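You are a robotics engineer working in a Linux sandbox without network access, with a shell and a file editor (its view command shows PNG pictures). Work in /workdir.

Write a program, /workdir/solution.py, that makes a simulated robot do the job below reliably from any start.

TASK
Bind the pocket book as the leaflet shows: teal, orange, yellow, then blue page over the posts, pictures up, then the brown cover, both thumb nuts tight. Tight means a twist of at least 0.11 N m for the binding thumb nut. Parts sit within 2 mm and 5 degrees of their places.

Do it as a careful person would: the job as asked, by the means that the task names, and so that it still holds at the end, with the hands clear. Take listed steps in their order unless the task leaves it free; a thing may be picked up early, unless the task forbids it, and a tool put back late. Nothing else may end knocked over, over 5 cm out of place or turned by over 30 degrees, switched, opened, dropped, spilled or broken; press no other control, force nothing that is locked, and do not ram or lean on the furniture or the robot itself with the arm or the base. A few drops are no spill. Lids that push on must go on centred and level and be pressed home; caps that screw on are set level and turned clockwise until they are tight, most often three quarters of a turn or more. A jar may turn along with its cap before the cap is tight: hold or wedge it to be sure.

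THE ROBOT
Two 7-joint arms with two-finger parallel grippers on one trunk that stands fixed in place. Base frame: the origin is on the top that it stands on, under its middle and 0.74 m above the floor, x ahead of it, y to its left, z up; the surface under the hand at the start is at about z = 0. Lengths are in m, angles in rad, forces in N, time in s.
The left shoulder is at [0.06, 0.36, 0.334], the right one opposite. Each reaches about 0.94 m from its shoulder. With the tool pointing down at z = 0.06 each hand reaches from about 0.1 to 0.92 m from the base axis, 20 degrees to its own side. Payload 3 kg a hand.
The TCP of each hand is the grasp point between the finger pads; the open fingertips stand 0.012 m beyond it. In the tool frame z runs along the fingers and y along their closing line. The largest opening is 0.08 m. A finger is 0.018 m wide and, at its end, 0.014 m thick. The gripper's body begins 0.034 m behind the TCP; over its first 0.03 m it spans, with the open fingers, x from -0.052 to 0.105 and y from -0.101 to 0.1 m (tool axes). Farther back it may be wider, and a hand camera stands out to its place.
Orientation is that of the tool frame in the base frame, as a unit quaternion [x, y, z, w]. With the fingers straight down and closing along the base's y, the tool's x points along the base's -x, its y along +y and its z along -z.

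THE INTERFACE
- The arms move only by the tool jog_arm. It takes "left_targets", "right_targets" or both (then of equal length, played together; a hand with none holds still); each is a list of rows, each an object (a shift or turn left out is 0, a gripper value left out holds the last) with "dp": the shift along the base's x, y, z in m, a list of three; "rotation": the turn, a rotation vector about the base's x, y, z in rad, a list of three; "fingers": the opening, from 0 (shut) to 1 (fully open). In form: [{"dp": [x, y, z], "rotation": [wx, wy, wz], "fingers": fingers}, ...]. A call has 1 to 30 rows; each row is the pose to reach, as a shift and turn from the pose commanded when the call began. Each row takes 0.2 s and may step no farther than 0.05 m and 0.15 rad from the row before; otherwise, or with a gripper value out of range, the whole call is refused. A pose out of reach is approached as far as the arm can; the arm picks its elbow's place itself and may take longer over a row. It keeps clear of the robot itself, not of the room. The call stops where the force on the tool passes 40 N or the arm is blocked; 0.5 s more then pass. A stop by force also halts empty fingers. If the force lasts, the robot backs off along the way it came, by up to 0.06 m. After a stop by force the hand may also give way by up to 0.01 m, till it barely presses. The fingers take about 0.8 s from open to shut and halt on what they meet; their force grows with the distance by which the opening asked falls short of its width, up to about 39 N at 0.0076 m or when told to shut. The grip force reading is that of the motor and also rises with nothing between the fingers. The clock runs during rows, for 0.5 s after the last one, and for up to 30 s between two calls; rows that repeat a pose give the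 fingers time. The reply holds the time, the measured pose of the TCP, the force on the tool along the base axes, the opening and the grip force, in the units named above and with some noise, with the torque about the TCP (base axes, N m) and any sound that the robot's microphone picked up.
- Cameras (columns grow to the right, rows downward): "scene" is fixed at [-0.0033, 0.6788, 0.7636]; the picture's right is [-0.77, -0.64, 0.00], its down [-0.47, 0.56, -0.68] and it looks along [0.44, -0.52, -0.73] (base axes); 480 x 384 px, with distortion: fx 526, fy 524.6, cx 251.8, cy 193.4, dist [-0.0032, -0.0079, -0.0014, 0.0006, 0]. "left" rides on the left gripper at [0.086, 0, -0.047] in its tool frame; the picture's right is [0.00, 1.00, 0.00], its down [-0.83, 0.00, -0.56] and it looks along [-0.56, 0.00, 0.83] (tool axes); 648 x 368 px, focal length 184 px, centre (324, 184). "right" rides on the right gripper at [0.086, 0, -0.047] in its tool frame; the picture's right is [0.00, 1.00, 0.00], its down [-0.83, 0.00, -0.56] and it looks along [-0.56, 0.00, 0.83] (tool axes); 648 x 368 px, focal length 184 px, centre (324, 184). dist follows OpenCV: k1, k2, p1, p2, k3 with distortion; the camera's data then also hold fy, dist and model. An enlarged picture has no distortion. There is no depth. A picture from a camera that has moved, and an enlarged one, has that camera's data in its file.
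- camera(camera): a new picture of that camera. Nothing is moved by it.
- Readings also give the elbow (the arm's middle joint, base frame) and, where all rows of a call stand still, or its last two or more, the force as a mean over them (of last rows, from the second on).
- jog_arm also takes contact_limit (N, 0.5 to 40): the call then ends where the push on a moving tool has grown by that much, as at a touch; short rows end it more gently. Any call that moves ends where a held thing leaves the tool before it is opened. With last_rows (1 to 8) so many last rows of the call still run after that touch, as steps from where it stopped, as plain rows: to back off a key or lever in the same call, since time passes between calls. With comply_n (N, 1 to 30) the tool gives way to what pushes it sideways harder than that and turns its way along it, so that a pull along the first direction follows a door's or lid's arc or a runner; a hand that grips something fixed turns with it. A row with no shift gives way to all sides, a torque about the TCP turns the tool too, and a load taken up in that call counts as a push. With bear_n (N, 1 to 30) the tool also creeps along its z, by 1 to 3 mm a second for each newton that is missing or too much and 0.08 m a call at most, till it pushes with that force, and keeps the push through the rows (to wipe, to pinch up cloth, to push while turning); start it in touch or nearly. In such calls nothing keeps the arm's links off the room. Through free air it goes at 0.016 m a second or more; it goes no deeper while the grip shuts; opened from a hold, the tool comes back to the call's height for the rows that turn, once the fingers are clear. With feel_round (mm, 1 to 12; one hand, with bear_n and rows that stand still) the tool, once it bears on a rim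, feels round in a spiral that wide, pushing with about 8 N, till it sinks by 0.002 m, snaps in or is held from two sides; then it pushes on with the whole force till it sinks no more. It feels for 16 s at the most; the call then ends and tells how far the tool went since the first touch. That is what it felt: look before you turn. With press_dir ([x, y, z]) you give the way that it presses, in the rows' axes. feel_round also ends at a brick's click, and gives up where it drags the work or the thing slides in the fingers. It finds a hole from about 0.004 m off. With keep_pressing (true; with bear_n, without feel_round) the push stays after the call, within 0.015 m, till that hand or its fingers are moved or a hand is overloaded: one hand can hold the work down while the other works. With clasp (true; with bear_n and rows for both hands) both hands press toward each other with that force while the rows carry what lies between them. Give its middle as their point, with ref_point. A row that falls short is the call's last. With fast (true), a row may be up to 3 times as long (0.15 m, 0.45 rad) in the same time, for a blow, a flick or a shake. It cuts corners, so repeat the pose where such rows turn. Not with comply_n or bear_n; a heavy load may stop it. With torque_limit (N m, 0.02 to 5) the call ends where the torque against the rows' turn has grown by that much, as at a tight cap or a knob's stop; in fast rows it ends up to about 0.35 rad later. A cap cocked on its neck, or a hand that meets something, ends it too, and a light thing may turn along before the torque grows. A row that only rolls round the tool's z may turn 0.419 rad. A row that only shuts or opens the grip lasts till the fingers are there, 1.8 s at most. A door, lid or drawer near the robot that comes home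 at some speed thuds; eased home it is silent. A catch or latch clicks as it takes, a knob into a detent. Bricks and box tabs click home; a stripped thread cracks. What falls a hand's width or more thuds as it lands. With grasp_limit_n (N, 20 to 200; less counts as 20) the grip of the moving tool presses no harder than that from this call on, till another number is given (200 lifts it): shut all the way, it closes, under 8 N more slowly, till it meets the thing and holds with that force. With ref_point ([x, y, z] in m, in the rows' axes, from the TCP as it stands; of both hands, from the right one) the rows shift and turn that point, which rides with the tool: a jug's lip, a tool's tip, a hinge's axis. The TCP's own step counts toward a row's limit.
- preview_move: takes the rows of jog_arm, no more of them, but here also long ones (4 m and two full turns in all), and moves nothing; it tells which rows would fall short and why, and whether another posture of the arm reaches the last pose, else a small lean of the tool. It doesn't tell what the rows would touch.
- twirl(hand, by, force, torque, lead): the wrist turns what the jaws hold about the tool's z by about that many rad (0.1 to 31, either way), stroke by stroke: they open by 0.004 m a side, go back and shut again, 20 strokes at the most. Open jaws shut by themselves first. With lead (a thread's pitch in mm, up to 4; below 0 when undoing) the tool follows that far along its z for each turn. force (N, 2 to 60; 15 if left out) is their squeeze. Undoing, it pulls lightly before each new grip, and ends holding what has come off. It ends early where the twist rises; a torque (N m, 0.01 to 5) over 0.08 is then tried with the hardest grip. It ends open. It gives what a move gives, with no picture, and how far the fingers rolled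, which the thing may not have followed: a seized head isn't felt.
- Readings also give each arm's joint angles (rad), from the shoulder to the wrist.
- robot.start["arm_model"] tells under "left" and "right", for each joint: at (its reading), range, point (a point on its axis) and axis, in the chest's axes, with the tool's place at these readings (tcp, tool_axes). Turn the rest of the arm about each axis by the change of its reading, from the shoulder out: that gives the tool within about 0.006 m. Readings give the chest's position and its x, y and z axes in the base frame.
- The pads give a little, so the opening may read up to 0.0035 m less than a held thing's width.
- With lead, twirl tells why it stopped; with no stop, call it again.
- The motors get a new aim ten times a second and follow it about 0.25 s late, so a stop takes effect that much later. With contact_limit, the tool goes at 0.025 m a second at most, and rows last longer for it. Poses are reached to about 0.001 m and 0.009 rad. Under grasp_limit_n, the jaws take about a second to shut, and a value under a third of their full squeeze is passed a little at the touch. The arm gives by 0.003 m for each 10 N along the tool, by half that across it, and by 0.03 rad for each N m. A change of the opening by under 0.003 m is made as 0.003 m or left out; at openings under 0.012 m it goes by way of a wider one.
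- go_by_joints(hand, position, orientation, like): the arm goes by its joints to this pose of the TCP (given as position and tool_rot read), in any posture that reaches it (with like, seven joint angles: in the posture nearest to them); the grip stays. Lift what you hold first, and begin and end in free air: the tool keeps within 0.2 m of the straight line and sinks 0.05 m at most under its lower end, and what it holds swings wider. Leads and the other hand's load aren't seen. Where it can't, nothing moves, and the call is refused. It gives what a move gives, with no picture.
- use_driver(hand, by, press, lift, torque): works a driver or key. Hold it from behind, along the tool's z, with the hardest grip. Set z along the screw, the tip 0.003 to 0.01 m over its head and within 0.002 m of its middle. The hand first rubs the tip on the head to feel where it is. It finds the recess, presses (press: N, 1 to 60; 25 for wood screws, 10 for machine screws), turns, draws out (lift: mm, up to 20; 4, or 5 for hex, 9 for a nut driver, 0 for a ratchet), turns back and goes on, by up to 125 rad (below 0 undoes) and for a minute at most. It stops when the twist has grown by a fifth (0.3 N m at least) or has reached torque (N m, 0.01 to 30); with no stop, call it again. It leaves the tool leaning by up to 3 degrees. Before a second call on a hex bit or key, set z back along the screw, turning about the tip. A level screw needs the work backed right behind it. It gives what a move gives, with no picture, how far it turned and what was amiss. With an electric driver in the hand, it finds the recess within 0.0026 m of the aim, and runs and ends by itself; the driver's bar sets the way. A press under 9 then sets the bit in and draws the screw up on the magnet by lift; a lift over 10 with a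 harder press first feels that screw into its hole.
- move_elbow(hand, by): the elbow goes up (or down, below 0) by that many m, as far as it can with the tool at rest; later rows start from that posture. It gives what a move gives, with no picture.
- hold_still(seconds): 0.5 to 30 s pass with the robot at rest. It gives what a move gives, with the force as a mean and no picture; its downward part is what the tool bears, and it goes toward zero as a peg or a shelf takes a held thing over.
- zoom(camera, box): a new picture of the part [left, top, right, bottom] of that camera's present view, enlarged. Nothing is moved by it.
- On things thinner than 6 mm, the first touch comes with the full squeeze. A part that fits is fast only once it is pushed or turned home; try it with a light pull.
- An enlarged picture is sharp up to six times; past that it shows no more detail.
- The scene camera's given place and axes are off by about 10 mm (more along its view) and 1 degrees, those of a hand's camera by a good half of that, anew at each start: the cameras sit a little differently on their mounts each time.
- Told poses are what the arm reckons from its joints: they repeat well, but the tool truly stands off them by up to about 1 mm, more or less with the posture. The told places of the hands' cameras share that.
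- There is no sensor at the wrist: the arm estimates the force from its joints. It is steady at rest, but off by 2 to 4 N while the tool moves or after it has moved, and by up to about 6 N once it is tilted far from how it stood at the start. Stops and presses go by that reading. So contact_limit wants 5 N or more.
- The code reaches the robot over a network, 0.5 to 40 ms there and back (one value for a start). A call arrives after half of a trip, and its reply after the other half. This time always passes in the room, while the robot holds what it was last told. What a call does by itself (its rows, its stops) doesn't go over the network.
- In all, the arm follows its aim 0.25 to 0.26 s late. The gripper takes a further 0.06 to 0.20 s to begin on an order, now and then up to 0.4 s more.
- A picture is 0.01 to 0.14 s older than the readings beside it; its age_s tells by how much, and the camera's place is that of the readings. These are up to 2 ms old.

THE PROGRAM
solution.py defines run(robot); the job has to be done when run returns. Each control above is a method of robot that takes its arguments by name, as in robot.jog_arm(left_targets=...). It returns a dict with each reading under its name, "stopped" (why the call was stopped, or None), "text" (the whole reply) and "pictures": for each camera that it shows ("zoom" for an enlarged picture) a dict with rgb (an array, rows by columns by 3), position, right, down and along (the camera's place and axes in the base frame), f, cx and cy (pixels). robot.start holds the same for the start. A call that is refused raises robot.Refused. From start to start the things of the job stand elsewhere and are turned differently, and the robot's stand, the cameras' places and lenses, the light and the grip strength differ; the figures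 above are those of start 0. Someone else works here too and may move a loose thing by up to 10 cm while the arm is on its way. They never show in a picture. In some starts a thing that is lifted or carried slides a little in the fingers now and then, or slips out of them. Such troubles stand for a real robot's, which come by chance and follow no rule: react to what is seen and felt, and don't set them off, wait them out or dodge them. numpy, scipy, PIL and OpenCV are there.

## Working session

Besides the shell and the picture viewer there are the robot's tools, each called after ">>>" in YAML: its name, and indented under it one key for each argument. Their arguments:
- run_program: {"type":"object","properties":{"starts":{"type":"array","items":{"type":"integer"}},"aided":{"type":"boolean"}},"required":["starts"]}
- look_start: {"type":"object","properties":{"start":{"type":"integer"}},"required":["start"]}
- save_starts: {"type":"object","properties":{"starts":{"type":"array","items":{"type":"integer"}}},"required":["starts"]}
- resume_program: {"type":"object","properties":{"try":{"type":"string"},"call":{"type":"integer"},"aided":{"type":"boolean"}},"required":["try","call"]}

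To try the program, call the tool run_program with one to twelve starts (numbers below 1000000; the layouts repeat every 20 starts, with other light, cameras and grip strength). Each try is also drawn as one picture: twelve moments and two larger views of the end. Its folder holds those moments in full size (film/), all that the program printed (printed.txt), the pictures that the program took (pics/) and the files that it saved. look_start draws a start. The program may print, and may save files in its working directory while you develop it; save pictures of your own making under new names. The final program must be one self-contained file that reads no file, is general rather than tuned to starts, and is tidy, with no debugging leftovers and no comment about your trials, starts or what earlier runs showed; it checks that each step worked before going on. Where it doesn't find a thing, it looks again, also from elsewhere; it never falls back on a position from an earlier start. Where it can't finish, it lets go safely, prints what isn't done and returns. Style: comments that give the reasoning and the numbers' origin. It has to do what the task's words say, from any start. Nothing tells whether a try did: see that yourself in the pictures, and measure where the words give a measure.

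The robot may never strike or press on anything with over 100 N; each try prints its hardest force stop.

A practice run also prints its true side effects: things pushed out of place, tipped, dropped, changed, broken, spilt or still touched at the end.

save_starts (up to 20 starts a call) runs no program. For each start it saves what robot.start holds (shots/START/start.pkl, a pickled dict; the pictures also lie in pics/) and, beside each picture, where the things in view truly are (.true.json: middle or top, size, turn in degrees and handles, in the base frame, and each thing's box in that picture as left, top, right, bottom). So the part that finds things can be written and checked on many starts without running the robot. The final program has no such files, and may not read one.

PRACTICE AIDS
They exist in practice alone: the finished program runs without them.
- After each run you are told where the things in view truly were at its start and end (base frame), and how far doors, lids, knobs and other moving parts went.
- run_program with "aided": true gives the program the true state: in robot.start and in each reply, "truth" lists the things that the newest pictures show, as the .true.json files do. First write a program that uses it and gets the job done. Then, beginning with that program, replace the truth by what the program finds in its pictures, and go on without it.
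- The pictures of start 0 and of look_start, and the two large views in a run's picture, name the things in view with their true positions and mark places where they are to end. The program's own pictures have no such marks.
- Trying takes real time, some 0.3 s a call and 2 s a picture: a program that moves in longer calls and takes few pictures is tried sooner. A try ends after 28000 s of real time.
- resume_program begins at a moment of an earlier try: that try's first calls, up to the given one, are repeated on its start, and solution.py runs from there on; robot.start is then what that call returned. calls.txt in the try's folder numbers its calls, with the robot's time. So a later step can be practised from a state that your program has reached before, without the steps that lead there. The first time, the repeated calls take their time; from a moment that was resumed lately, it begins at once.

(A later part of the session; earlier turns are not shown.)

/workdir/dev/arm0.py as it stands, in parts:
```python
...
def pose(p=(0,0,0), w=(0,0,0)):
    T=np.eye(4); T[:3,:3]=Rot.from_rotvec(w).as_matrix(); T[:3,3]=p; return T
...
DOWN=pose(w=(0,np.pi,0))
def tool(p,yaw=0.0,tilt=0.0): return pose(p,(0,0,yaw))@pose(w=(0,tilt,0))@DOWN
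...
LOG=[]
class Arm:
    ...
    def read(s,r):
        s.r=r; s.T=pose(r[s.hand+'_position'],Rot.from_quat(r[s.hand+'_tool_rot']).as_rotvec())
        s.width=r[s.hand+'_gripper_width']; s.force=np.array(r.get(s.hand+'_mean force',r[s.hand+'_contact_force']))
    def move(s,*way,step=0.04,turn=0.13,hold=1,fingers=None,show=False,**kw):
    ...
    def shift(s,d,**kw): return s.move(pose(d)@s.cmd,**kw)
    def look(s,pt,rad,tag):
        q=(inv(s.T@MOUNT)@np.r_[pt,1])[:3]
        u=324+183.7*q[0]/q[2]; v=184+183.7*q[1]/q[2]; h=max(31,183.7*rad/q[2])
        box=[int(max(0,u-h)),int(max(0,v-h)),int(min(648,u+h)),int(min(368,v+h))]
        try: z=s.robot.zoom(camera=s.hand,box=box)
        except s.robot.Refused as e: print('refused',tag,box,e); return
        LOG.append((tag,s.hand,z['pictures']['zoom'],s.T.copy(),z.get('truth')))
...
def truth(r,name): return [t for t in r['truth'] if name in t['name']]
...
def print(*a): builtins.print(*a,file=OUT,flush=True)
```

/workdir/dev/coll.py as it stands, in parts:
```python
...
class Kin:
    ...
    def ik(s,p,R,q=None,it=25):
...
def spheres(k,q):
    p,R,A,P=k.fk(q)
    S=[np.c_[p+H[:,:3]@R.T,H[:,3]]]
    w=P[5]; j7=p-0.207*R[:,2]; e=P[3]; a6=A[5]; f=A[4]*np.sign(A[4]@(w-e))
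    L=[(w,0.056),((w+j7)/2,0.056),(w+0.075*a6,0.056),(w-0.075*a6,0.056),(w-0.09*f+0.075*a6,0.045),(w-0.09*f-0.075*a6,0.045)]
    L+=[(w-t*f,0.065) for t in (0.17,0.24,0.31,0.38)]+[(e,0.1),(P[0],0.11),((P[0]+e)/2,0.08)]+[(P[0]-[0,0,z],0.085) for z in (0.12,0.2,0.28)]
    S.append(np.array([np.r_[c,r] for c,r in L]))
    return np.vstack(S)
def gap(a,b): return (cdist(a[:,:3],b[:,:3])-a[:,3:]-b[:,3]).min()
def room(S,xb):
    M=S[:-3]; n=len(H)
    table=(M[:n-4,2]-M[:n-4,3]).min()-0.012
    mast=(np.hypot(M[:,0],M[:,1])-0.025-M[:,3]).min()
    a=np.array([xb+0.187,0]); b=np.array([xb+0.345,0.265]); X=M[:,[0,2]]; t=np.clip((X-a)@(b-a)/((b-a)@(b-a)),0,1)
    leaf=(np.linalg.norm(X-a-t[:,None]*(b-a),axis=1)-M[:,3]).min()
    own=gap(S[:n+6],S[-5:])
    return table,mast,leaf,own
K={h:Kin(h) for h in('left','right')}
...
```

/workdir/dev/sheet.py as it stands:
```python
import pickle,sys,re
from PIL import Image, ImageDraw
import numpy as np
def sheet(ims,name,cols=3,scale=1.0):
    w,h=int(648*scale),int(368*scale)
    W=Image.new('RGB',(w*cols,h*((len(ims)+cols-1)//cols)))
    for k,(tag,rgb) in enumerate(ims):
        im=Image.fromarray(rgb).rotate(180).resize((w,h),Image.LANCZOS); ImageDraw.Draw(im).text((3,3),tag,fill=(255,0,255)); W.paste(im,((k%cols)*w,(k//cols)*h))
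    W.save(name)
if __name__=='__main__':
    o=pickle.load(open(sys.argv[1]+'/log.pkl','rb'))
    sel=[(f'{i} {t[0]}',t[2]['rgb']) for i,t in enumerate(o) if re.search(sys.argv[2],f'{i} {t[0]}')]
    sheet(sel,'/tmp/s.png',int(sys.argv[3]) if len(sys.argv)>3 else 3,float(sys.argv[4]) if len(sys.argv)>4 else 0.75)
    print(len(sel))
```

```bash
cd /workdir; tail -2 runs/017_start9/calls.txt; cat runs/018_start9/dbg.txt | cut -c1-250
```

```text
186 274.2 s jog_arm
187 275.1 s jog_arm
grip p [357.6 140.8  56.6] F [0.17 0.55 1.4 ] Tq 0.09 w 0.0207 rel 266 book -92 [0.32, 0.125, 0.033]
turn p [357.6 141.1  56.6] F [0.2 2.4 1.5] Tq -0.08 w 0.0207 rel 265 book -96 [0.319, 0.128, 0.033]
turn p [357.7 141.1  56.6] F [-1.2  0.7  3.6] Tq -0.02 w 0.0207 rel 260 book -96 [0.319, 0.128, 0.033]
turn p [357.7 141.   56.5] F [-0.4  0.1  2.1] Tq -0.15 w 0.0207 rel 258 book -96 [0.319, 0.129, 0.033]
turn p [357.8 140.9  56.4] F [ 0.6 -0.6  2.8] Tq 0.25 w 0.0207 rel 254 book -96 [0.319, 0.129, 0.033]
turn p [357.8 140.9  56.4] F [-0.2  0.6  2.2] Tq 0.01 w 0.0207 rel 248 book -96 [0.319, 0.129, 0.033]
turn p [358.4 140.5  56.5] F [0.2 0.1 0.3] Tq -0.03 w 0.0207 rel 248 book -101 [0.318, 0.132, 0.033]
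back p [358.3 140.7  56.9] F [-2.7 -0.3 -0.6] Tq -0.19 w 0.0207 rel 248 book -90 [0.32, 0.124, 0.033]
regrip p [358.4 140.8  56.9] F [-1.17  0.27 -0.82] Tq -0.14 w 0.0207 rel 248 book -90 [0.32, 0.124, 0.033]
lift p [358.1 140.7  62.4] F [-0.92 -0.14 -3.81] Tq -0.17 w 0.0207 rel 248 book -90 [0.32, 0.124, 0.038]
lift p [358.  140.7  62.4] F [-0.85 -0.16 -3.91] Tq -0.15 w 0.0207 rel 248 book -90 [0.32, 0.124, 0.038]
lift p [358.  140.7  62.4] F [-0.84 -0.15 -3.92] Tq -0.15 w 0.0207 rel 248 book -90 [0.32, 0.124, 0.038]
slide 0 p [358.4 140.9  56.2] F [-0.45 -3.53  8.45] Tq -0.03 w 0.0207 rel 248 book -90 [0.32, 0.124, 0.033]
slide -0.006 p [353.3 141.5  56.2] F [3.1  0.46 7.17] Tq -0.08 w 0.0207 rel 247 book -89 [0.316, 0.124, 0.033]
slide 0.006 p [362.  141.3  56.1] F [-5.35 -1.38  6.95] Tq -0.18 w 0.0207 rel 247 book -89 [0.324, 0.124, 0.033]
slide -0.006 p [353.6 142.   56. ] F [3.13 0.86 5.07] Tq -0.16 w 0.0207 rel 248 book -89 [0.316, 0.125, 0.033]
slide 0.006 p [362.2 142.2  55.7] F [-5.28 -0.63  7.48] Tq -0.03 w 0.0207 rel 248 book -89 [0.325, 0.125, 0.033]
slide 0 p [361.  141.5  55.8] F [3.91 0.94 5.41] Tq -0.15 w 0.0207 rel 248 book -89 [0.323, 0.124, 0.033]
```

```bash
cd /workdir
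cat > dev/e17.py <<'EOF'
def tool3(p,yaw,tilt,side): return pose(p,(0,0,yaw))@pose(w=(0,tilt,0))@pose(w=(side,0,0))@DOWN
def at_corner(T,p,hy=0.0):
    R=T[:3,:3]; c=np.array([-0.009*np.sign(R[2,0]),-hy*np.sign(R[2,1]),0.012]); T=T.copy(); T[:3,3]=np.array(p)-R@c; return T
def run(robot):
    R=Arm(robot,'right'); L=Arm(robot,'left')
    def st(A):
        r=A.r; n=truth(r,'nut')[-1]; b=truth(r,'back')[0]
        return 'p %s F %s w %s rel %d book %d'%(A.T[:3,3]*1000,A.force,A.width,(n['yaw']-b['yaw'])%360,b['yaw'])
    def tq(A,n=2):
        v=[A.r[A.hand+'_torque'][2]]
        for k in range(n-1):
            A.read(robot.hold_still(seconds=0.5)); v.append(A.r[A.hand+'_torque'][2])
        return np.array(v)
    post=np.array([0.3582,0.1408,0.042]); p=post
    def G(a): return at_corner(tool(p,0.31+a,0.83),post)
    L.cmd=G(0.2)
    for dz in (0.0015,0.0015,0.001):
        R.shift([0,0,dz]); print('holder',R.T[:3,3]*1000,R.force)
        for k in range(3):
            L.move(L.cmd,fingers=0,grasp_limit_n=200); t0=tq(L,1)
            L.move(G(0.1),G(0)); t1=tq(L); s=st(L)
            L.move(L.cmd,fingers=0.45); t2=tq(L)
            print(k,'before %.2f'%t0.mean(),t1,t2,'twist %.3f'%(t1.mean()-t2.mean()),s,L.r['right_contact_force'])
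            L.move(G(0.2))
        L.look(post+[0,0,-0.004],0.02,'nut')
    pickle.dump(LOG,open('log.pkl','wb'))
EOF
cat dev/arm0.py dev/e17.py > solution.py; sed -n 182,187p runs/017_start9/calls.txt
```

```text
182 270.5 s hold_still
183 271.5 s hold_still
184 273.0 s jog_arm
185 273.1 s camera
186 274.2 s jog_arm
187 275.1 s jog_arm
```

>>> resume_program:
  try: "017_start9"
  call: 185
  aided: true

```text
start 9: the program ran to its end; ended at 338 s after 60 calls; force stops 0; side effects: bk front is still touched; picture: runs/019_start9/film.png
truly, at the start (base frame, m): back cover with posts middle [0.32, 0.125, 0.033], turned -90.0 degrees; teal tabbed page middle [0.32, 0.307, 0.019], turned -90.0 degrees; orange tabbed page middle [0.32, -0.065, 0.019], turned -90.0 degrees; yellow tabbed page middle [0.32, 0.391, 0.019], turned -90.0 degrees; blue tabbed page middle [0.32, 0.019, 0.019], turned -90.0 degrees; brown front cover middle [0.32, 0.227, 0.019], turned -90.0 degrees; binding thumb nut middle [0.204, 0.047, 0.007], turned 68.0 degrees; binding thumb nut middle [0.379, -0.17, 0.016], turned 178.0 degrees; binding leaflet middle [0.618, 0.116, 0.133], turned -88.0 degrees; binding project board middle [0.32, 0.125, 0.01], turned -90.0 degrees
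truly, at the end (base frame, m): back cover with posts middle [0.32, 0.126, 0.033], turned -91.0 degrees; teal tabbed page middle [0.319, 0.122, 0.024], turned -91.0 degrees; orange tabbed page middle [0.319, 0.122, 0.027], turned -92.0 degrees; yellow tabbed page middle [0.319, 0.122, 0.03], turned -92.0 degrees; blue tabbed page middle [0.32, 0.122, 0.033], turned -91.0 degrees; brown front cover middle [0.32, 0.126, 0.037], turned -91.0 degrees; binding thumb nut middle [0.204, 0.047, 0.007], turned 68.0 degrees; binding thumb nut middle [0.358, 0.141, 0.046], turned 174.0 degrees; binding project board middle [0.32, 0.125, 0.01], turned -90.0 degrees; binding leaflet middle [0.618, 0.116, 0.133], turned -88.0 degrees
```

```bash
cd /workdir; cat runs/019_start9/dbg.txt | cut -c1-250; python dev/sheet.py runs/019_start9 . 2 1.0
```

```text
holder [262.8 121.5  54.3] [ 0.2 -1.   9.6]
0 before -0.14 [-0.03 -0.05] [-0.08 -0.1 ] twist 0.050 p [360.6 141.8  56.7] F [-2.43 -4.57  2.59] w 0.0209 rel 265 book -91 [0.2, -0.7, 9.5]
1 before -0.04 [-0.28 -0.39] [-0.26 -0.26] twist -0.075 p [360.8 141.8  57.2] F [-1.41 -2.2   2.97] w 0.0207 rel 265 book -91 [0.1, -0.8, 9.5]
2 before -0.26 [-0.25 -0.19] [-0.18 -0.18] twist -0.040 p [360.7 141.6  56.8] F [-2.57 -0.88  2.1 ] w 0.0209 rel 265 book -91 [0.1, -0.7, 9.5]
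holder [262.7 121.6  54.4] [0.5 0.2 4.8]
0 before -0.06 [ 0.01 -0.06] [-0.04 -0.04] twist 0.015 p [360.6 141.5  57.3] F [0.33 0.12 4.66] w 0.0207 rel 266 book -92 [0.1, 0.0, 4.9]
1 before -0.09 [-0.16 -0.17] [-0.21 -0.21] twist 0.045 p [361.4 142.2  57.1] F [-0.5  -1.45  3.2 ] w 0.0207 rel 265 book -91 [-0.3, -0.1, 5.0]
2 before -0.17 [0.21 0.22] [0.17 0.16] twist 0.050 p [361.1 141.3  56.7] F [0.8  0.52 3.17] w 0.0209 rel 266 book -92 [-0.5, -0.2, 5.2]
holder [262.5 121.2  54.4] [-2.2  0.8  3. ]
0 before -0.11 [ 0.   -0.02] [-0.07 -0.07] twist 0.060 p [361.1 141.4  57.1] F [-2.25 -0.9   3.48] w 0.0207 rel 266 book -92 [-2.0, 0.6, 2.9]
1 before -0.01 [0.08 0.08] [-0.02 -0.01] twist 0.095 p [360.8 141.3  56.6] F [-1.58 -1.63  3.1 ] w 0.0209 rel 266 book -92 [-1.6, 0.4, 3.2]
2 before -0.14 [-0.17 -0.12] [-0.23 -0.22] twist 0.080 p [361.4 141.9  57.6] F [ 0.37 -1.91  3.94] w 0.0207 rel 265 book -91 [-1.4, 0.3, 3.3]
3
```

View /tmp/s.png

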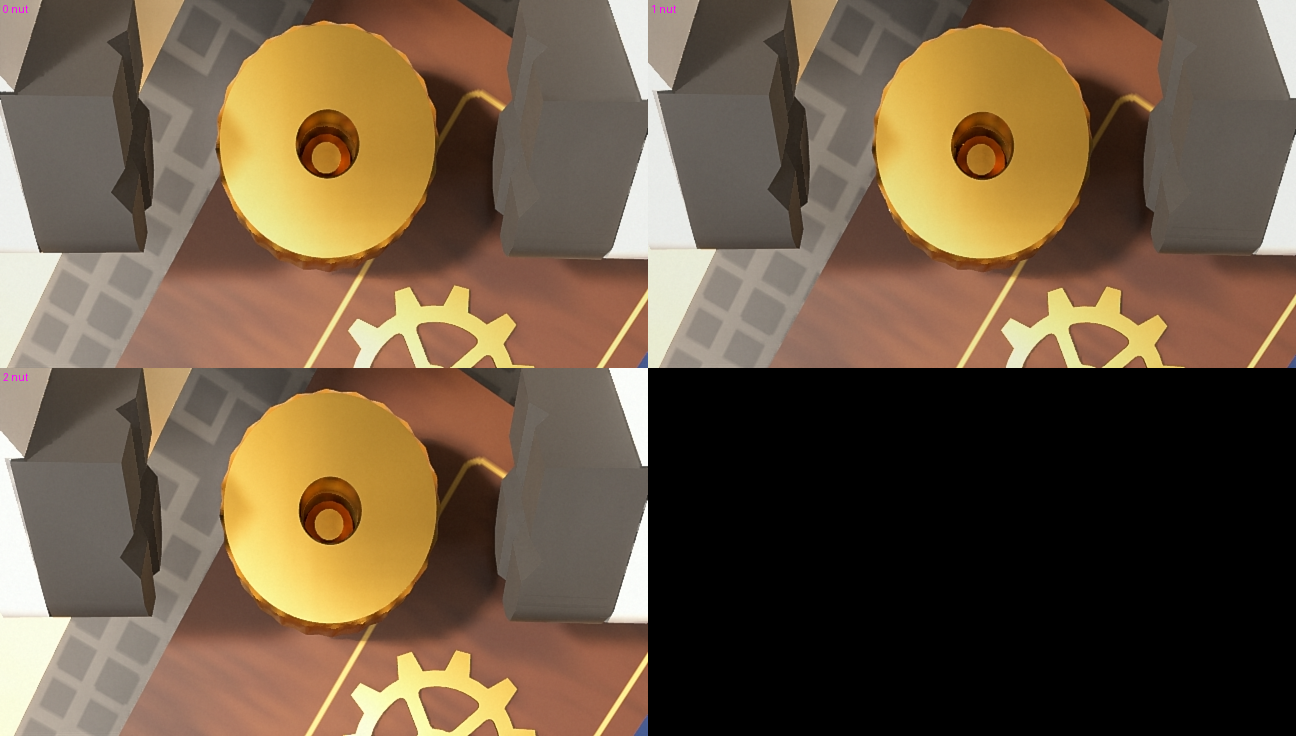

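```bash
cd /workdir
export OMP_NUM_THREADS=1; cat > /tmp/t.py <<'EOF'
import sys; sys.path.insert(0,'/workdir/dev')
from coll import *
np.set_printoptions(precision=3,suppress=True,linewidth=250)
for ht in (0.7,0.8,0.9,1.0):
  for tt in (0,-0.08,-0.15):
    out=[]
    for ty in np.arange(-0.6,3.8,0.2):
        g=1
        for xb,yb in [(0.32,0.125)]:
            RH=tool(0,ht); ph=np.array([xb+0.054,yb-0.004,0.036])
            qh,e=K['left'].ik(ph,RH); Sh=spheres(K['left'],qh)
            q,e=K['right'].ik(np.array([xb-0.038,yb+0.016,0.056]),tool(ty,tt*np.cos(ty))); g=min(g,gap(spheres(K['right'],q),Sh))
        out.append(int(g*1000))
    print(ht,tt,out,np.array(room(Sh,xb)))
EOF
python /tmp/t.py
```

```text
0.7 0 [-11, -13, -12, -9, -3, -6, -14, -23, -35, -34, -38, -27, -17, -9, 0, -3, -14, -20, -14, -3, 0, -8] [0.03  0.229 0.041 0.184]
0.7 -0.08 [-6, -8, -7, -4, 0, 0, -9, -19, -32, -36, -38, -27, -15, -6, 2, -5, -17, -26, -17, -6, 5, -3] [0.03  0.229 0.041 0.184]
0.7 -0.15 [-2, -3, -2, 0, 1, 4, -5, -16, -29, -37, -38, -27, -14, -4, 0, -6, -17, -24, -17, -6, 2, 1] [0.03  0.229 0.041 0.184]
0.8 0 [0, -3, -3, -1, 1, -1, -6, -18, -30, -34, -35, -28, -16, -3, 4, 2, -9, -17, -14, -3, 8, 0] [0.023 0.23  0.02  0.195]
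0.8 -0.08 [3, 1, 1, 3, 7, 3, -1, -14, -27, -35, -35, -28, -14, -1, 8, 1, -10, -17, -14, -4, 6, 5] [0.023 0.23  0.02  0.195]
0.8 -0.15 [6, 6, 7, 8, 10, 8, 3, -10, -24, -35, -34, -28, -13, 1, 11, 1, -11, -19, -17, -7, 5, 10] [0.023 0.23  0.02  0.195]
0.9 0 [7, 6, 6, 7, 3, -1, -1, -10, -23, -34, -34, -25, -12, 0, 11, 9, -1, -9, -9, 0, 11, 10] [ 0.016  0.23  -0.003  0.205]
0.9 -0.08 [13, 11, 11, 13, 11, 5, 2, -6, -20, -34, -34, -25, -11, 2, 14, 8, -5, -13, -13, -4, 8, 15] [ 0.016  0.23  -0.003  0.205]
0.9 -0.15 [17, 16, 16, 18, 19, 12, 7, -2, -17, -33, -33, -25, -10, 4, 18, 4, -9, -19, -19, -9, 4, 19] [ 0.016  0.23  -0.003  0.205]
1.0 0 [10, 16, 16, 17, 8, 3, 1, -3, -19, -33, -33, -27, -10, 4, 16, 15, 2, -6, -7, 0, 13, 18] [ 0.009  0.23  -0.024  0.216]
1.0 -0.08 [18, 22, 21, 22, 17, 10, 7, 0, -16, -32, -32, -26, -9, 7, 20, 12, -2, -12, -13, -4, 8, 24] [ 0.009  0.23  -0.024  0.216]
1.0 -0.15 [24, 26, 26, 27, 25, 17, 12, 4, -13, -31, -31, -26, -8, 9, 23, 9, -5, -16, -18, -8, 5, 21] [ 0.009  0.23  -0.024  0.216]
```

```bash
cd /workdir; cat > dev/e18.py <<'EOF'
def run(robot):
    R=Arm(robot,'right'); L=Arm(robot,'left')
    post=np.array([0.2822,0.1421,0.0])
    def nut(r): return min(truth(r,'nut'),key=lambda t:np.hypot(*(np.array(t['centre'])-post)[:2]))
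    def st(A):
        r=A.r; n=nut(r); b=truth(r,'back')[0]
        return 'p %s F %s Tq %.2f w %s nz %s rel %d book %d'%(A.T[:3,3]*1000,A.force,r[A.hand+'_torque'][2],A.width,n['centre'][2],(n['yaw']-b['yaw'])%360,b['yaw'])
    R.shift([0,0,0.05]); p=R.cmd[:3,3].copy()
    R.move(tool(p,2.5),tool([0.28,0.1,0.11],1.2),tool([0.204,0.047,0.07],0),fingers=0.6)
    R.move(tool([0.204,0.047,0.018],0),contact_limit=10,show=True)
    R.move(R.cmd,fingers=0,grasp_limit_n=200,show=True)
    R.move(tool([0.204,0.047,0.08],0),tool(post+[0,0,0.075],0),show=True)
    R.move(tool(post+[0,0,0.059],0),contact_limit=6,show=True); print(st(R))
    z=0.0615
    def roll(a,b,z0,z1):
        n=int(np.ceil(abs(b-a)/0.41)); W=[tool(post+[0,0,z0+(z1-z0)*min(1,(i+1)/2)],a+(b-a)*(i+1)/n) for i in range(n)]
        R.move(*W,turn=0.42)
    roll(0,-0.4,z,z-0.002)
    for k in range(7):
        R.move(tool(post+[0,0,z],-0.4),fingers=0.42)
        roll(-0.4,4.0,z,z)
        R.move(R.cmd,fingers=0)
        z-=0.00056; roll(4.0,-0.4,z,z-0.0025); print(k,st(R))
    R.move(tool(post+[0,0,z],-0.4),fingers=0.42)
    pickle.dump(LOG,open('log.pkl','wb'))
EOF
cat dev/arm0.py dev/e18.py > solution.py
```

```text
(no output)
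```

>>> resume_program:
  try: "011_start9"
  call: 84
  aided: true

```text
start 9: the program ran to its end; ended at 223 s after 37 calls; force stops 0; side effects: none; picture: runs/020_start9/film.png
truly, at the start (base frame, m): back cover with posts middle [0.32, 0.125, 0.033], turned -90.0 degrees; teal tabbed page middle [0.32, 0.307, 0.019], turned -90.0 degrees; orange tabbed page middle [0.32, -0.065, 0.019], turned -90.0 degrees; yellow tabbed page middle [0.32, 0.391, 0.019], turned -90.0 degrees; blue tabbed page middle [0.32, 0.019, 0.019], turned -90.0 degrees; brown front cover middle [0.32, 0.227, 0.019], turned -90.0 degrees; binding thumb nut middle [0.204, 0.047, 0.007], turned 68.0 degrees; binding thumb nut middle [0.379, -0.17, 0.016], turned 178.0 degrees; binding leaflet middle [0.618, 0.116, 0.133], turned -88.0 degrees; binding project board middle [0.32, 0.125, 0.01], turned -90.0 degrees
truly, at the end (base frame, m): back cover with posts middle [0.32, 0.125, 0.033], turned -92.0 degrees; teal tabbed page middle [0.319, 0.121, 0.024], turned -92.0 degrees; orange tabbed page middle [0.319, 0.121, 0.027], turned -92.0 degrees; yellow tabbed page middle [0.319, 0.121, 0.03], turned -92.0 degrees; blue tabbed page middle [0.32, 0.121, 0.033], turned -92.0 degrees; brown front cover middle [0.32, 0.125, 0.037], turned -92.0 degrees; binding thumb nut middle [0.282, 0.142, 0.047], turned 81.0 degrees; binding thumb nut middle [0.358, 0.14, 0.046], turned -94.0 degrees; binding project board middle [0.32, 0.125, 0.01], turned -90.0 degrees; binding leaflet middle [0.618, 0.116, 0.133], turned -88.0 degrees
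```

```bash
cd /workdir; cat runs/020_start9/dbg.txt | cut -c1-250; tail -1 runs/020_start9/calls.txt
```

```text
right at [204.2  47.1  17.8] err [ 0.2  0.1 -0.2] [ 6. -0. -4.] F [-2.  -0.1  1.6] Tq [0.08, -0.3, -0.06] w 0.0478 0.1 None t 158.2
right at [204.2  47.1  17.7] err [ 0.2  0.1 -0.3] [ 6. -0. -4.] F [-2.08 -0.16  1.56] Tq [0.08, -0.32, -0.05] w 0.0207 38.0 None t 159.5
right at [282.7 141.8  75.3] err [ 0.5 -0.3  0.3] [ 6. -0. -4.] F [-0.4 -2.2 -1.7] Tq [0.26, -0.06, -0.29] w 0.0207 38.5 None t 161.4
right at [282.  142.3  61.2] err [-0.2  0.2  2.2] [ 6. -0. -4.] F [-1.2 -1.1  0.8] Tq [-0.02, -0.14, 0.08] w 0.0207 37.8 stopped in row 2 (right hand): the force on the tool changed by as much as was asked; the commanded pose now lies on the row's li
p [282.  142.3  61.2] F [-1.2 -1.1  0.8] Tq 0.08 w 0.0207 nz 0.051 rel 160 book -91
0 p [283.3 142.5  60.7] F [-0.3 -1.6  2.3] Tq -0.08 w 0.0209 nz 0.05 rel 245 book -91
1 p [283.4 142.3  60.1] F [-1.7 -1.6  2.4] Tq -0.08 w 0.0207 nz 0.049 rel 352 book -91
2 p [283.7 142.4  60. ] F [ 0.7 -2.8  5.8] Tq -0.17 w 0.0209 nz 0.049 rel 100 book -91
3 p [283.2 142.7  58.5] F [-1.3 -2.   1.8] Tq -0.10 w 0.0207 nz 0.048 rel 208 book -92
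4 p [283.  142.5  58.7] F [-3.1 -0.1  4.4] Tq -0.13 w 0.0207 nz 0.048 rel 317 book -92
5 p [283.5 142.7  57.9] F [-0.4 -1.4  2.9] Tq -0.19 w 0.0209 nz 0.047 rel 64 book -92
6 p [282.5 142.1  57.3] F [-3.1 -4.3  4.8] Tq -0.12 w 0.0207 nz 0.047 rel 172 book -92
121 222.8 s jog_arm
```

```bash
cd /workdir
cat > dev/e19.py <<'EOF'
def run(robot):
    R=Arm(robot,'right'); L=Arm(robot,'left')
    post=np.array([0.2824,0.1423,0.0])
    def nut(r): return min(truth(r,'nut'),key=lambda t:np.hypot(*(np.array(t['centre'])-post)[:2]))
    def wrench(r):
        F=np.array(r.get('left_mean force',r['left_contact_force'])); d=np.array(r['left_position'])-post
        return np.array([F[0],F[1],r['left_torque'][2],-(r['left_torque'][2]+d[0]*F[1]-d[1]*F[0])])
    def st(A):
        r=A.r; n=nut(r); b=truth(r,'back')[0]
        return 'z %.1f F %s Tq %5.2f w %s rel %d book %d holder %s'%(A.T[2,3]*1000,A.force,r[A.hand+'_torque'][2],A.width,(n['yaw']-b['yaw'])%360,b['yaw'],wrench(r)-W0)
    def G(a,z,t):
        T=tool(post+[0,0,z],a,t); T[:2,3]-=0.007*T[:2,2]; return T
    R.move(G(0.3,0.057,-0.15),show=True)
    H=tool([0.374,0.121,0.036],-0.03,0.85)
    L.move(pose((0.02,0.1,0.1))@H,pose((0.02,0,0.06))@H,fingers=1,show=True)
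    L.move(H,contact_limit=8,show=True)
    L.move(H,fingers=0,grasp_limit_n=20,show=True)
    R.read(robot.hold_still(seconds=1)); W0=wrench(R.r)
    last=None; still=0; z=0.057; t=-0.15; phase=0
    for k in range(16):
        R.move(R.cmd,fingers=0,grasp_limit_n=200); print(k,'shut',st(R)); r0=nut(R.r)['yaw']
        for a in ([-0.4] if k<2 else [0.15,0,-0.15,-0.3,-0.45]):
            R.move(*([G(b,z,t) for b in np.linspace(0.3,-0.4,6)[1:]] if k<2 else [G(a,z,t)]),turn=0.149 if k<2 else 0.16*0.9); print('  ',a,st(R))
        R.move(R.cmd,fingers=0.42); print('   open',st(R))
        if abs(nut(R.r)['yaw']-r0)<3:
            phase+=1
            if phase==1: z=0.0545
            if phase==2: t=-0.07
            if phase==3: break
            print('phase',phase)
        R.move(G(0.3,z,t))
EOF
cat dev/arm0.py dev/e19.py > solution.py
```

```text
(no output)
```

>>> resume_program:
  try: "020_start9"
  call: 121
  aided: true

```text
start 9: the program ran to its end; ended at 356 s after 100 calls; force stops 0; side effects: bk blue is still touched; picture: runs/021_start9/film.png
truly, at the start (base frame, m): back cover with posts middle [0.32, 0.125, 0.033], turned -90.0 degrees; teal tabbed page middle [0.32, 0.307, 0.019], turned -90.0 degrees; orange tabbed page middle [0.32, -0.065, 0.019], turned -90.0 degrees; yellow tabbed page middle [0.32, 0.391, 0.019], turned -90.0 degrees; blue tabbed page middle [0.32, 0.019, 0.019], turned -90.0 degrees; brown front cover middle [0.32, 0.227, 0.019], turned -90.0 degrees; binding thumb nut middle [0.204, 0.047, 0.007], turned 68.0 degrees; binding thumb nut middle [0.379, -0.17, 0.016], turned 178.0 degrees; binding leaflet middle [0.618, 0.116, 0.133], turned -88.0 degrees; binding project board middle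 [0.32, 0.125, 0.01], turned -90.0 degrees
truly, at the end (base frame, m): back cover with posts middle [0.32, 0.126, 0.033], turned -92.0 degrees; teal tabbed page middle [0.319, 0.122, 0.024], turned -92.0 degrees; orange tabbed page middle [0.319, 0.122, 0.027], turned -92.0 degrees; yellow tabbed page middle [0.319, 0.122, 0.03], turned -92.0 degrees; blue tabbed page middle [0.32, 0.122, 0.033], turned -92.0 degrees; brown front cover middle [0.319, 0.126, 0.037], turned -92.0 degrees; binding thumb nut middle [0.282, 0.144, 0.046], turned 38.0 degrees; binding thumb nut middle [0.358, 0.141, 0.046], turned -95.0 degrees; binding project board middle [0.32, 0.125, 0.01], turned -90.0 degrees; binding leaflet middle [0.618, 0.116, 0.133], turned -88.0 degrees
```

```bash
cd /workdir; cat runs/021_start9/dbg.txt | cut -c1-200
```

```text
right at [281.7 141.7  57.7] err [ 0.3  -0.29  0.7 ] [-0.26 -1.88  1.88] F [-1.1 -1.4 -1.9] Tq [0.22, -0.16, 0.07] w 0.0336 0.0 None t 224.8
left at [393.9 120.2  96.4] err [-0.1 -0.8  0.4] [-3.44 -0.5   3.01] F [-1.3 -1.4  4.3] Tq [0.2, -0.4, -0.12] w 0.08 0.1 None t 227.2
left at [373.4 121.1  36. ] err [-0.6  0.1  0. ] [-3.44 -0.5   3.01] F [-1.4 -0.7  3. ] Tq [0.24, -0.33, -0.26] w 0.08 0.0 None t 230.5
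left at [373.4 121.   35.9] err [-0.6  0.  -0.1] [-3.44 -0.5   3.01] F [-1.49 -0.73  2.95] Tq [0.24, -0.33, -0.26] w 0.0593 18.6 None t 232.6
0 shut z 57.5 F [-1.   -1.39 -1.28] Tq -0.03 w 0.0209 rel 172 book -91 holder [ 0.47  0.07  0.01 -0.03]
   -0.4 z 57.5 F [ 1.4 -1.1  0.2] Tq -0.06 w 0.0209 rel 132 book -91 holder [ 0.5   0.43  0.   -0.05]
   open z 57.5 F [ 1.02 -1.14  0.05] Tq -0.03 w 0.034 rel 132 book -91 holder [ 0.58  0.55  0.02 -0.08]
1 shut z 56.7 F [ 0.03  0.01 -1.91] Tq -0.11 w 0.0207 rel 131 book -91 holder [ 0.61  0.05  0.03 -0.05]
   -0.4 z 56.6 F [ 0.7 -0.3 -0.6] Tq -0.11 w 0.0207 rel 91 book -91 holder [ 0.3   0.43  0.01 -0.06]
   open z 56.5 F [ 1.01 -0.35 -0.77] Tq -0.08 w 0.0338 rel 91 book -91 holder [ 0.36  0.4   0.02 -0.06]
2 shut z 57.1 F [-1.82 -0.22 -1.6 ] Tq -0.05 w 0.0207 rel 91 book -91 holder [ 0.58 -0.14  0.03 -0.03]
   0.15 z 57.1 F [-1.  -0.9 -0.5] Tq  0.07 w 0.0207 rel 82 book -91 holder [ 0.6  -0.37  0.03 -0.01]
   0 z 57.0 F [-1.5 -0.9 -0.1] Tq -0.07 w 0.0207 rel 74 book -91 holder [ 0.4  -0.37  0.03 -0.  ]
   -0.15 z 57.1 F [ 0.5  0.3 -1.8] Tq -0.15 w 0.0207 rel 65 book -91 holder [ 0.4  -0.17  0.03 -0.02]
   -0.3 z 57.1 F [-0.2 -0.4 -2. ] Tq -0.17 w 0.0207 rel 57 book -91 holder [ 0.6   0.03  0.03 -0.05]
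   -0.45 z 57.1 F [ 0.1 -1.5 -2. ] Tq -0.06 w 0.0207 rel 48 book -91 holder [ 0.4   0.13  0.04 -0.06]
   open z 57.0 F [-0.04 -1.24 -2.21] Tq -0.04 w 0.0336 rel 48 book -91 holder [ 0.44  0.01  0.03 -0.04]
3 shut z 56.6 F [-0.14 -0.8  -0.74] Tq -0.19 w 0.0209 rel 48 book -91 holder [ 0.5  -0.07  0.03 -0.03]
   0.15 z 56.6 F [-2.1 -2.7 -1. ] Tq -0.02 w 0.0209 rel 39 book -91 holder [ 0.5  -0.17  0.01 -0.01]
   0 z 56.6 F [-0.9 -1.1 -1.3] Tq  0.05 w 0.0209 rel 31 book -91 holder [ 0.3  -0.07  0.01 -0.01]
   -0.15 z 56.8 F [-0.7 -0.9 -0.8] Tq -0.05 w 0.0209 rel 23 book -92 holder [ 0.5  -0.07  0.02 -0.02]
   -0.3 z 56.8 F [-0.9 -2.1 -1. ] Tq -0.05 w 0.0209 rel 15 book -92 holder [ 0.5  -0.07  0.   -0.  ]
   -0.45 z 56.8 F [-1.3 -0.5 -1.5] Tq -0.07 w 0.0209 rel 6 book -92 holder [ 0.7   0.13  0.03 -0.06]
   open z 56.7 F [-0.89 -0.9  -1.5 ] Tq -0.03 w 0.034 rel 6 book -92 holder [ 0.54  0.04  0.01 -0.03]
4 shut z 57.2 F [-0.79  0.52 -3.68] Tq -0.06 w 0.0207 rel 5 book -91 holder [ 0.78 -0.7   0.    0.05]
   0.15 z 57.2 F [-0.7 -0.1 -1.1] Tq -0.11 w 0.0207 rel 357 book -92 holder [ 0.9  -0.87  0.    0.06]
   0 z 57.4 F [ 0.6 -0.9 -2.8] Tq -0.29 w 0.0207 rel 349 book -92 holder [ 0.8  -0.77 -0.01  0.06]
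   -0.15 z 57.4 F [ 0.3 -1.2 -1.8] Tq -0.11 w 0.0207 rel 340 book -92 holder [ 0.8  -0.77 -0.01  0.06]
   -0.3 z 57.3 F [ 0.1 -1.9 -1.6] Tq  0.00 w 0.0207 rel 331 book -92 holder [ 0.7  -0.57  0.01  0.03]
   -0.45 z 57.3 F [ 0.9 -0.7 -2.1] Tq -0.09 w 0.0207 rel 323 book -92 holder [ 0.8  -0.57  0.    0.03]
   open z 57.3 F [ 0.79 -0.53 -2.27] Tq -0.07 w 0.0336 rel 323 book -92 holder [ 0.76 -0.54  0.01  0.02]
5 shut z 57.4 F [ 0.12  0.   -2.42] Tq -0.17 w 0.0209 rel 321 book -91 holder [ 0.52 -0.51  0.    0.04]
   0.15 z 57.4 F [-0.8 -0.4 -1.8] Tq -0.10 w 0.0209 rel 314 book -92 holder [ 0.4  -0.17  0.01 -0.  ]
   0 z 57.3 F [ 0.2 -1.2 -1.4] Tq -0.23 w 0.0209 rel 305 book -92 holder [ 0.3  -0.07  0.01 -0.01]
   -0.15 z 57.2 F [ 0.4 -0.9 -1.6] Tq -0.28 w 0.0209 rel 296 book -92 holder [ 0.4   0.13  0.02 -0.04]
   -0.3 z 57.4 F [-0.7 -1.  -0.5] Tq  0.08 w 0.0209 rel 288 book -92 holder [ 0.4   0.03  0.   -0.01]
   -0.45 z 57.4 F [-0.7 -1.1 -0.6] Tq  0.02 w 0.0209 rel 279 book -92 holder [ 0.2  -0.07  0.    0.  ]
   open z 57.4 F [-0.91 -1.01 -0.88] Tq  0.03 w 0.034 rel 279 book -92 holder [ 0.18  0.1   0.01 -0.02]
6 shut z 57.0 F [-0.23 -0.5  -1.14] Tq -0.07 w 0.0207 rel 279 book -92 holder [ 0.54 -0.21  0.01 -0.  ]
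   0.15 z 57.0 F [-0.4 -1.3 -1.9] Tq -0.07 w 0.0207 rel 270 book -92 holder [ 0.6  -0.07  0.01 -0.02]
   0 z 56.8 F [-1.3 -1.2 -0.4] Tq -0.08 w 0.0207 rel 262 book -92 holder [ 0.6   0.03  0.01 -0.03]
   -0.15 z 56.8 F [-1.  -2.2 -0.7] Tq -0.05 w 0.0207 rel 253 book -92 holder [ 0.5  -0.17  0.    0.  ]
   -0.3 z 56.8 F [-1.1 -2.  -0.4] Tq -0.10 w 0.0207 rel 245 book -92 holder [ 0.7  -0.17  0.    0.  ]
   -0.45 z 56.8 F [-0.6 -0.4 -2.4] Tq -0.05 w 0.0207 rel 236 book -92 holder [ 0.7  -0.07  0.   -0.01]
   open z 56.7 F [-0.5  -0.45 -2.65] Tq -0.01 w 0.0338 rel 236 book -92 holder [ 0.62  0.    0.01 -0.02]
7 shut z 57.2 F [ 0.35 -0.54 -2.73] Tq -0.20 w 0.0209 rel 236 book -92 holder [ 0.58 -0.07  0.1  -0.11]
   0.15 z 57.2 F [-0.7 -1.3 -1.9] Tq -0.15 w 0.0209 rel 227 book -92 holder [ 0.9   0.53  0.07 -0.14]
   0 z 57.2 F [ 1.5 -0.6 -1.9] Tq -0.05 w 0.0209 rel 219 book -92 holder [ 0.4   0.83  0.07 -0.15]
   -0.15 z 57.2 F [ 0.  -0.7 -1.6] Tq  0.02 w 0.0209 rel 211 book -92 holder [ 0.7   0.73  0.03 -0.11]
   -0.3 z 57.2 F [ 1.1 -0.6 -3.2] Tq  0.04 w 0.0209 rel 202 book -92 holder [ 0.5   0.83  0.05 -0.14]
   -0.45 z 57.2 F [ 0.2 -0.6 -1.5] Tq  0.11 w 0.0209 rel 193 book -92 holder [ 0.4   0.53  0.01 -0.07]
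   open z 57.1 F [-0.09 -0.84 -1.55] Tq  0.05 w 0.0338 rel 193 book -92 holder [ 0.45  0.79  0.05 -0.13]
8 shut z 56.5 F [ 0.49 -1.16 -1.06] Tq -0.20 w 0.0209 rel 193 book -92 holder [ 0.46  1.06  0.07 -0.18]
   0.15 z 56.5 F [ 1.5 -0.5 -0.8] Tq  0.04 w 0.0209 rel 185 book -92 holder [ 0.6   1.43  0.   -0.14]
   0 z 56.5 F [-0.4 -0.7 -1.5] Tq -0.02 w 0.0209 rel 177 book -92 holder [ 0.3   0.83  0.08 -0.16]
   -0.15 z 56.5 F [ 0.4  0.9 -1.3] Tq  0.08 w 0.0209 rel 168 book -92 holder [-0.2  -0.67  0.14 -0.07]
   -0.3 z 56.7 F [-0.9  0.8 -1.2] Tq  0.03 w 0.0209 rel 160 book -92 holder [-0.1  -0.17 -0.01  0.03]
   -0.45 z 56.7 F [ 0.1 -1.3 -0.7] Tq  0.16 w 0.0209 rel 151 book -92 holder [-0.9   0.33  0.04 -0.05]
   open z 57.4 F [-0.14 -0.67 -0.81] Tq -0.12 w 0.0338 rel 151 book -92 holder [-1.32  0.89  0.13 -0.18]
9 shut z 56.5 F [0.91 0.82 0.22] Tq -0.09 w 0.0207 rel 152 book -92 holder [-1.16  1.07  0.3  -0.37]
   0.15 z 56.6 F [-2.1 -0.1 -0.9] Tq  0.23 w 0.0207 rel 149 book -92 holder [ 0.6  -0.77 -0.1   0.16]
   0 z 56.6 F [-0.1  0.3 -0.4] Tq  0.13 w 0.0207 rel 141 book -92 holder [ 0.6  -1.27 -0.04  0.14]
   -0.15 z 56.7 F [-1.5  2.6 -0.7] Tq  0.15 w 0.0207 rel 134 book -92 holder [-0.2  -2.57 -0.18  0.42]
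   -0.3 z 56.6 F [-0.3  0.2  0.4] Tq  0.12 w 0.0209 rel 134 book -92 holder [-0.8  -2.07 -0.08  0.29]
   -0.45 z 56.6 F [ 0.8 -0.6 -0.2] Tq -0.02 w 0.0209 rel 133 book -92 holder [-0.6  -1.67 -0.14  0.31]
   open z 56.5 F [ 1.04 -0.3  -0.29] Tq -0.08 w 0.0338 rel 134 book -92 holder [-0.71 -1.68 -0.07  0.24]
10 shut z 57.0 F [-0.15 -0.91 -2.13] Tq -0.03 w 0.0209 rel 134 book -92 holder [-0.69 -1.17 -0.03  0.15]
   0.15 z 57.0 F [-2.   0.2 -2.1] Tq  0.04 w 0.0209 rel 133 book -92 holder [ 0.8  -2.97 -0.21  0.47]
   0 z 57.0 F [-1.9 -1.2 -2.5] Tq -0.16 w 0.0207 rel 133 book -92 holder [-0.4  -1.87 -0.18  0.36]
   -0.15 z 57.0 F [-0.7  0.8 -1.5] Tq  0.25 w 0.0207 rel 133 book -92 holder [-1.2  -3.57 -0.28  0.63]
   -0.3 z 57.1 F [ 1.3 -0.3 -1.1] Tq  0.03 w 0.0209 rel 132 book -92 holder [-1.3  -2.67 -0.18  0.45]
   -0.45 z 57.0 F [-0.8  0.7 -0.4] Tq  0.05 w 0.0209 rel 132 book -92 holder [-1.1  -2.97 -0.12  0.41]
   open z 57.0 F [-1.21  0.71 -0.3 ] Tq -0.05 w 0.0338 rel 132 book -92 holder [-0.73 -2.56 -0.13  0.38]
phase 1
11 shut z 54.7 F [ 0.03  1.33 -2.86] Tq -0.23 w 0.0209 rel 132 book -92 holder [-0.55 -2.02  0.    0.2 ]
   0.15 z 54.6 F [ 0.3  1.  -1.5] Tq  0.04 w 0.0212 rel 132 book -92 holder [-1.4  -3.87 -0.26  0.64]
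   0 z 54.6 F [-1.2  0.1 -1.1] Tq -0.22 w 0.0207 rel 132 book -92 holder [-0.6  -2.57 -0.16  0.41]
   -0.15 z 54.6 F [ 0.   0.9 -1.1] Tq  0.23 w 0.0207 rel 131 book -92 holder [-0.1  -3.87 -0.3   0.66]
   -0.3 z 54.6 F [-1.5  0.2 -2.5] Tq  0.10 w 0.0209 rel 131 book -92 holder [ 2.4  -2.97 -0.17  0.39]
   -0.45 z 54.5 F [-0.7  0.2 -0.2] Tq -0.01 w 0.0209 rel 131 book -92 holder [ 1.3  -1.77 -0.14  0.28]
   open z 54.5 F [-0.13  0.59 -1.57] Tq -0.10 w 0.034 rel 131 book -92 holder [ 1.3  -1.17 -0.11  0.19]
phase 2
12 shut z 54.7 F [-1.09 -0.26 -2.5 ] Tq -0.09 w 0.0207 rel 131 book -92 holder [ 1.13 -0.93 -0.07  0.13]
   0.15 z 54.6 F [-1.8 -0.1 -2.4] Tq -0.05 w 0.0212 rel 130 book -92 holder [ 0.9  -1.77 -0.25  0.39]
   0 z 54.6 F [-1.3  0.8 -1.1] Tq  0.07 w 0.0207 rel 130 book -92 holder [ 1.   -1.17 -0.19  0.28]
   -0.15 z 54.7 F [ 1.3 -2.1 -1.3] Tq  0.06 w 0.0207 rel 130 book -92 holder [ 1.1  -0.87 -0.19  0.25]
   -0.3 z 54.7 F [ 0.1 -0.5 -1.2] Tq  0.14 w 0.0209 rel 130 book -92 holder [ 1.7  -1.37 -0.16  0.25]
   -0.45 z 54.7 F [ 1.8 -0.6 -0.6] Tq  0.11 w 0.0212 rel 129 book -92 holder [ 1.7  -0.67 -0.3   0.33]
   open z 54.6 F [ 1.61 -1.13 -1.33] Tq -0.06 w 0.034 rel 130 book -92 holder [ 1.29 -0.35 -0.12  0.12]
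```

```bash
cd /workdir
cat > dev/e20.py <<'EOF'
def run(robot):
    R=Arm(robot,'right')
    post=np.array([0.3583,0.1408,0.0])
    def nut(r): return min(truth(r,'nut'),key=lambda t:np.hypot(*(np.array(t['centre'])-post)[:2]))
    def book(): return truth(R.r,'back')[0]['yaw']
    def st(A):
        r=A.r; n=nut(r); b=truth(r,'back')[0]
        return 'p %s F %s Tq %5.2f rel %d book %d'%(A.T[:3,3]*1000,A.force,r[A.hand+'_torque'][2],(n['yaw']-b['yaw'])%360,b['yaw'])
    Z=0.0575
    def G(a,z,d=0): return tool(post+[-0.09*d,-0.15*d,z-d],a)
    R.move(G(4.0,Z),turn=0.4); R.move(R.cmd,fingers=0,grasp_limit_n=200)
    R.move(G(4.0,Z,0.003)); R.move(G(2.3,Z,0.003),turn=0.4); print('run',st(R))
    R.move(G(2.3,Z)); R.move(R.cmd,fingers=0.42)
    for k,(d,s) in enumerate([(0.005,0.3)]*3+[(0.0065,0.3)]*4+[(0.008,0.3)]*3+[(0.008,0.15)]*3):
        a=2.3+0.1*(k%3)
        R.move(G(a,Z),turn=0.4); R.move(R.cmd,fingers=0); f0=R.force[2]; b0=book()
        R.move(G(a,Z,d)); n0=R.force[2]-f0
        R.move(G(a-s,Z,d)); n1=R.force[2]-f0
        print(k,d,s,'N %.1f -> %.1f'%(n0,n1),st(R))
        z=R.T[2,3]; back=np.radians(-91-book())
        R.move(G(a-s,z+0.0003)); R.move(G(a-s+back,z+0.0003)); R.move(R.cmd,fingers=0.42)
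    print(st(R))
EOF
cat dev/arm0.py dev/e20.py > solution.py
```

```text
(no output)
```

>>> resume_program:
  try: "011_start9"
  call: 84
  aided: true

```text
start 9: the program crashed; ended at 146 s after 1 calls; force stops 0; side effects: none; picture: runs/022_start9/film.png
truly, at the start (base frame, m): back cover with posts middle [0.32, 0.125, 0.033], turned -90.0 degrees; teal tabbed page middle [0.32, 0.307, 0.019], turned -90.0 degrees; orange tabbed page middle [0.32, -0.065, 0.019], turned -90.0 degrees; yellow tabbed page middle [0.32, 0.391, 0.019], turned -90.0 degrees; blue tabbed page middle [0.32, 0.019, 0.019], turned -90.0 degrees; brown front cover middle [0.32, 0.227, 0.019], turned -90.0 degrees; binding thumb nut middle [0.204, 0.047, 0.007], turned 68.0 degrees; binding thumb nut middle [0.379, -0.17, 0.016], turned 178.0 degrees; binding leaflet middle [0.618, 0.116, 0.133], turned -88.0 degrees; binding project board middle [0.32, 0.125, 0.01], turned -90.0 degrees
truly, at the end (base frame, m): back cover with posts middle [0.32, 0.125, 0.033], turned -91.0 degrees; teal tabbed page middle [0.319, 0.121, 0.024], turned -91.0 degrees; orange tabbed page middle [0.32, 0.121, 0.027], turned -91.0 degrees; yellow tabbed page middle [0.319, 0.121, 0.03], turned -91.0 degrees; blue tabbed page middle [0.32, 0.121, 0.033], turned -91.0 degrees; brown front cover middle [0.32, 0.125, 0.037], turned -91.0 degrees; binding thumb nut middle [0.204, 0.047, 0.007], turned 68.0 degrees; binding thumb nut middle [0.358, 0.141, 0.046], turned -94.0 degrees; binding project board middle [0.32, 0.125, 0.01], turned -90.0 degrees; binding leaflet middle [0.618, 0.116, 0.133], turned -88.0 degrees
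Traceback (most recent call last):
  File "solution.py", line 63, in run
    R.move(G(4.0,Z),turn=0.4); R.move(R.cmd,fingers=0,grasp_limit_n=200)
    ~~~~~~^^^^^^^^^^^^^^^^^^^
  File "solution.py", line 32, in move
    s.read(s.robot.jog_arm(**{s.hand+'_targets':t},**kw))
           ~~~~~~~~~~~~~~~^^^^^^^^^^^^^^^^^^^^^^^^^^^^^^
Refused: row 1 steps farther than a row can; nothing moved
```

```bash
cd /workdir; cat runs/022_start9/dbg.txt | cut -c1-200
```

```text
(no output)
```

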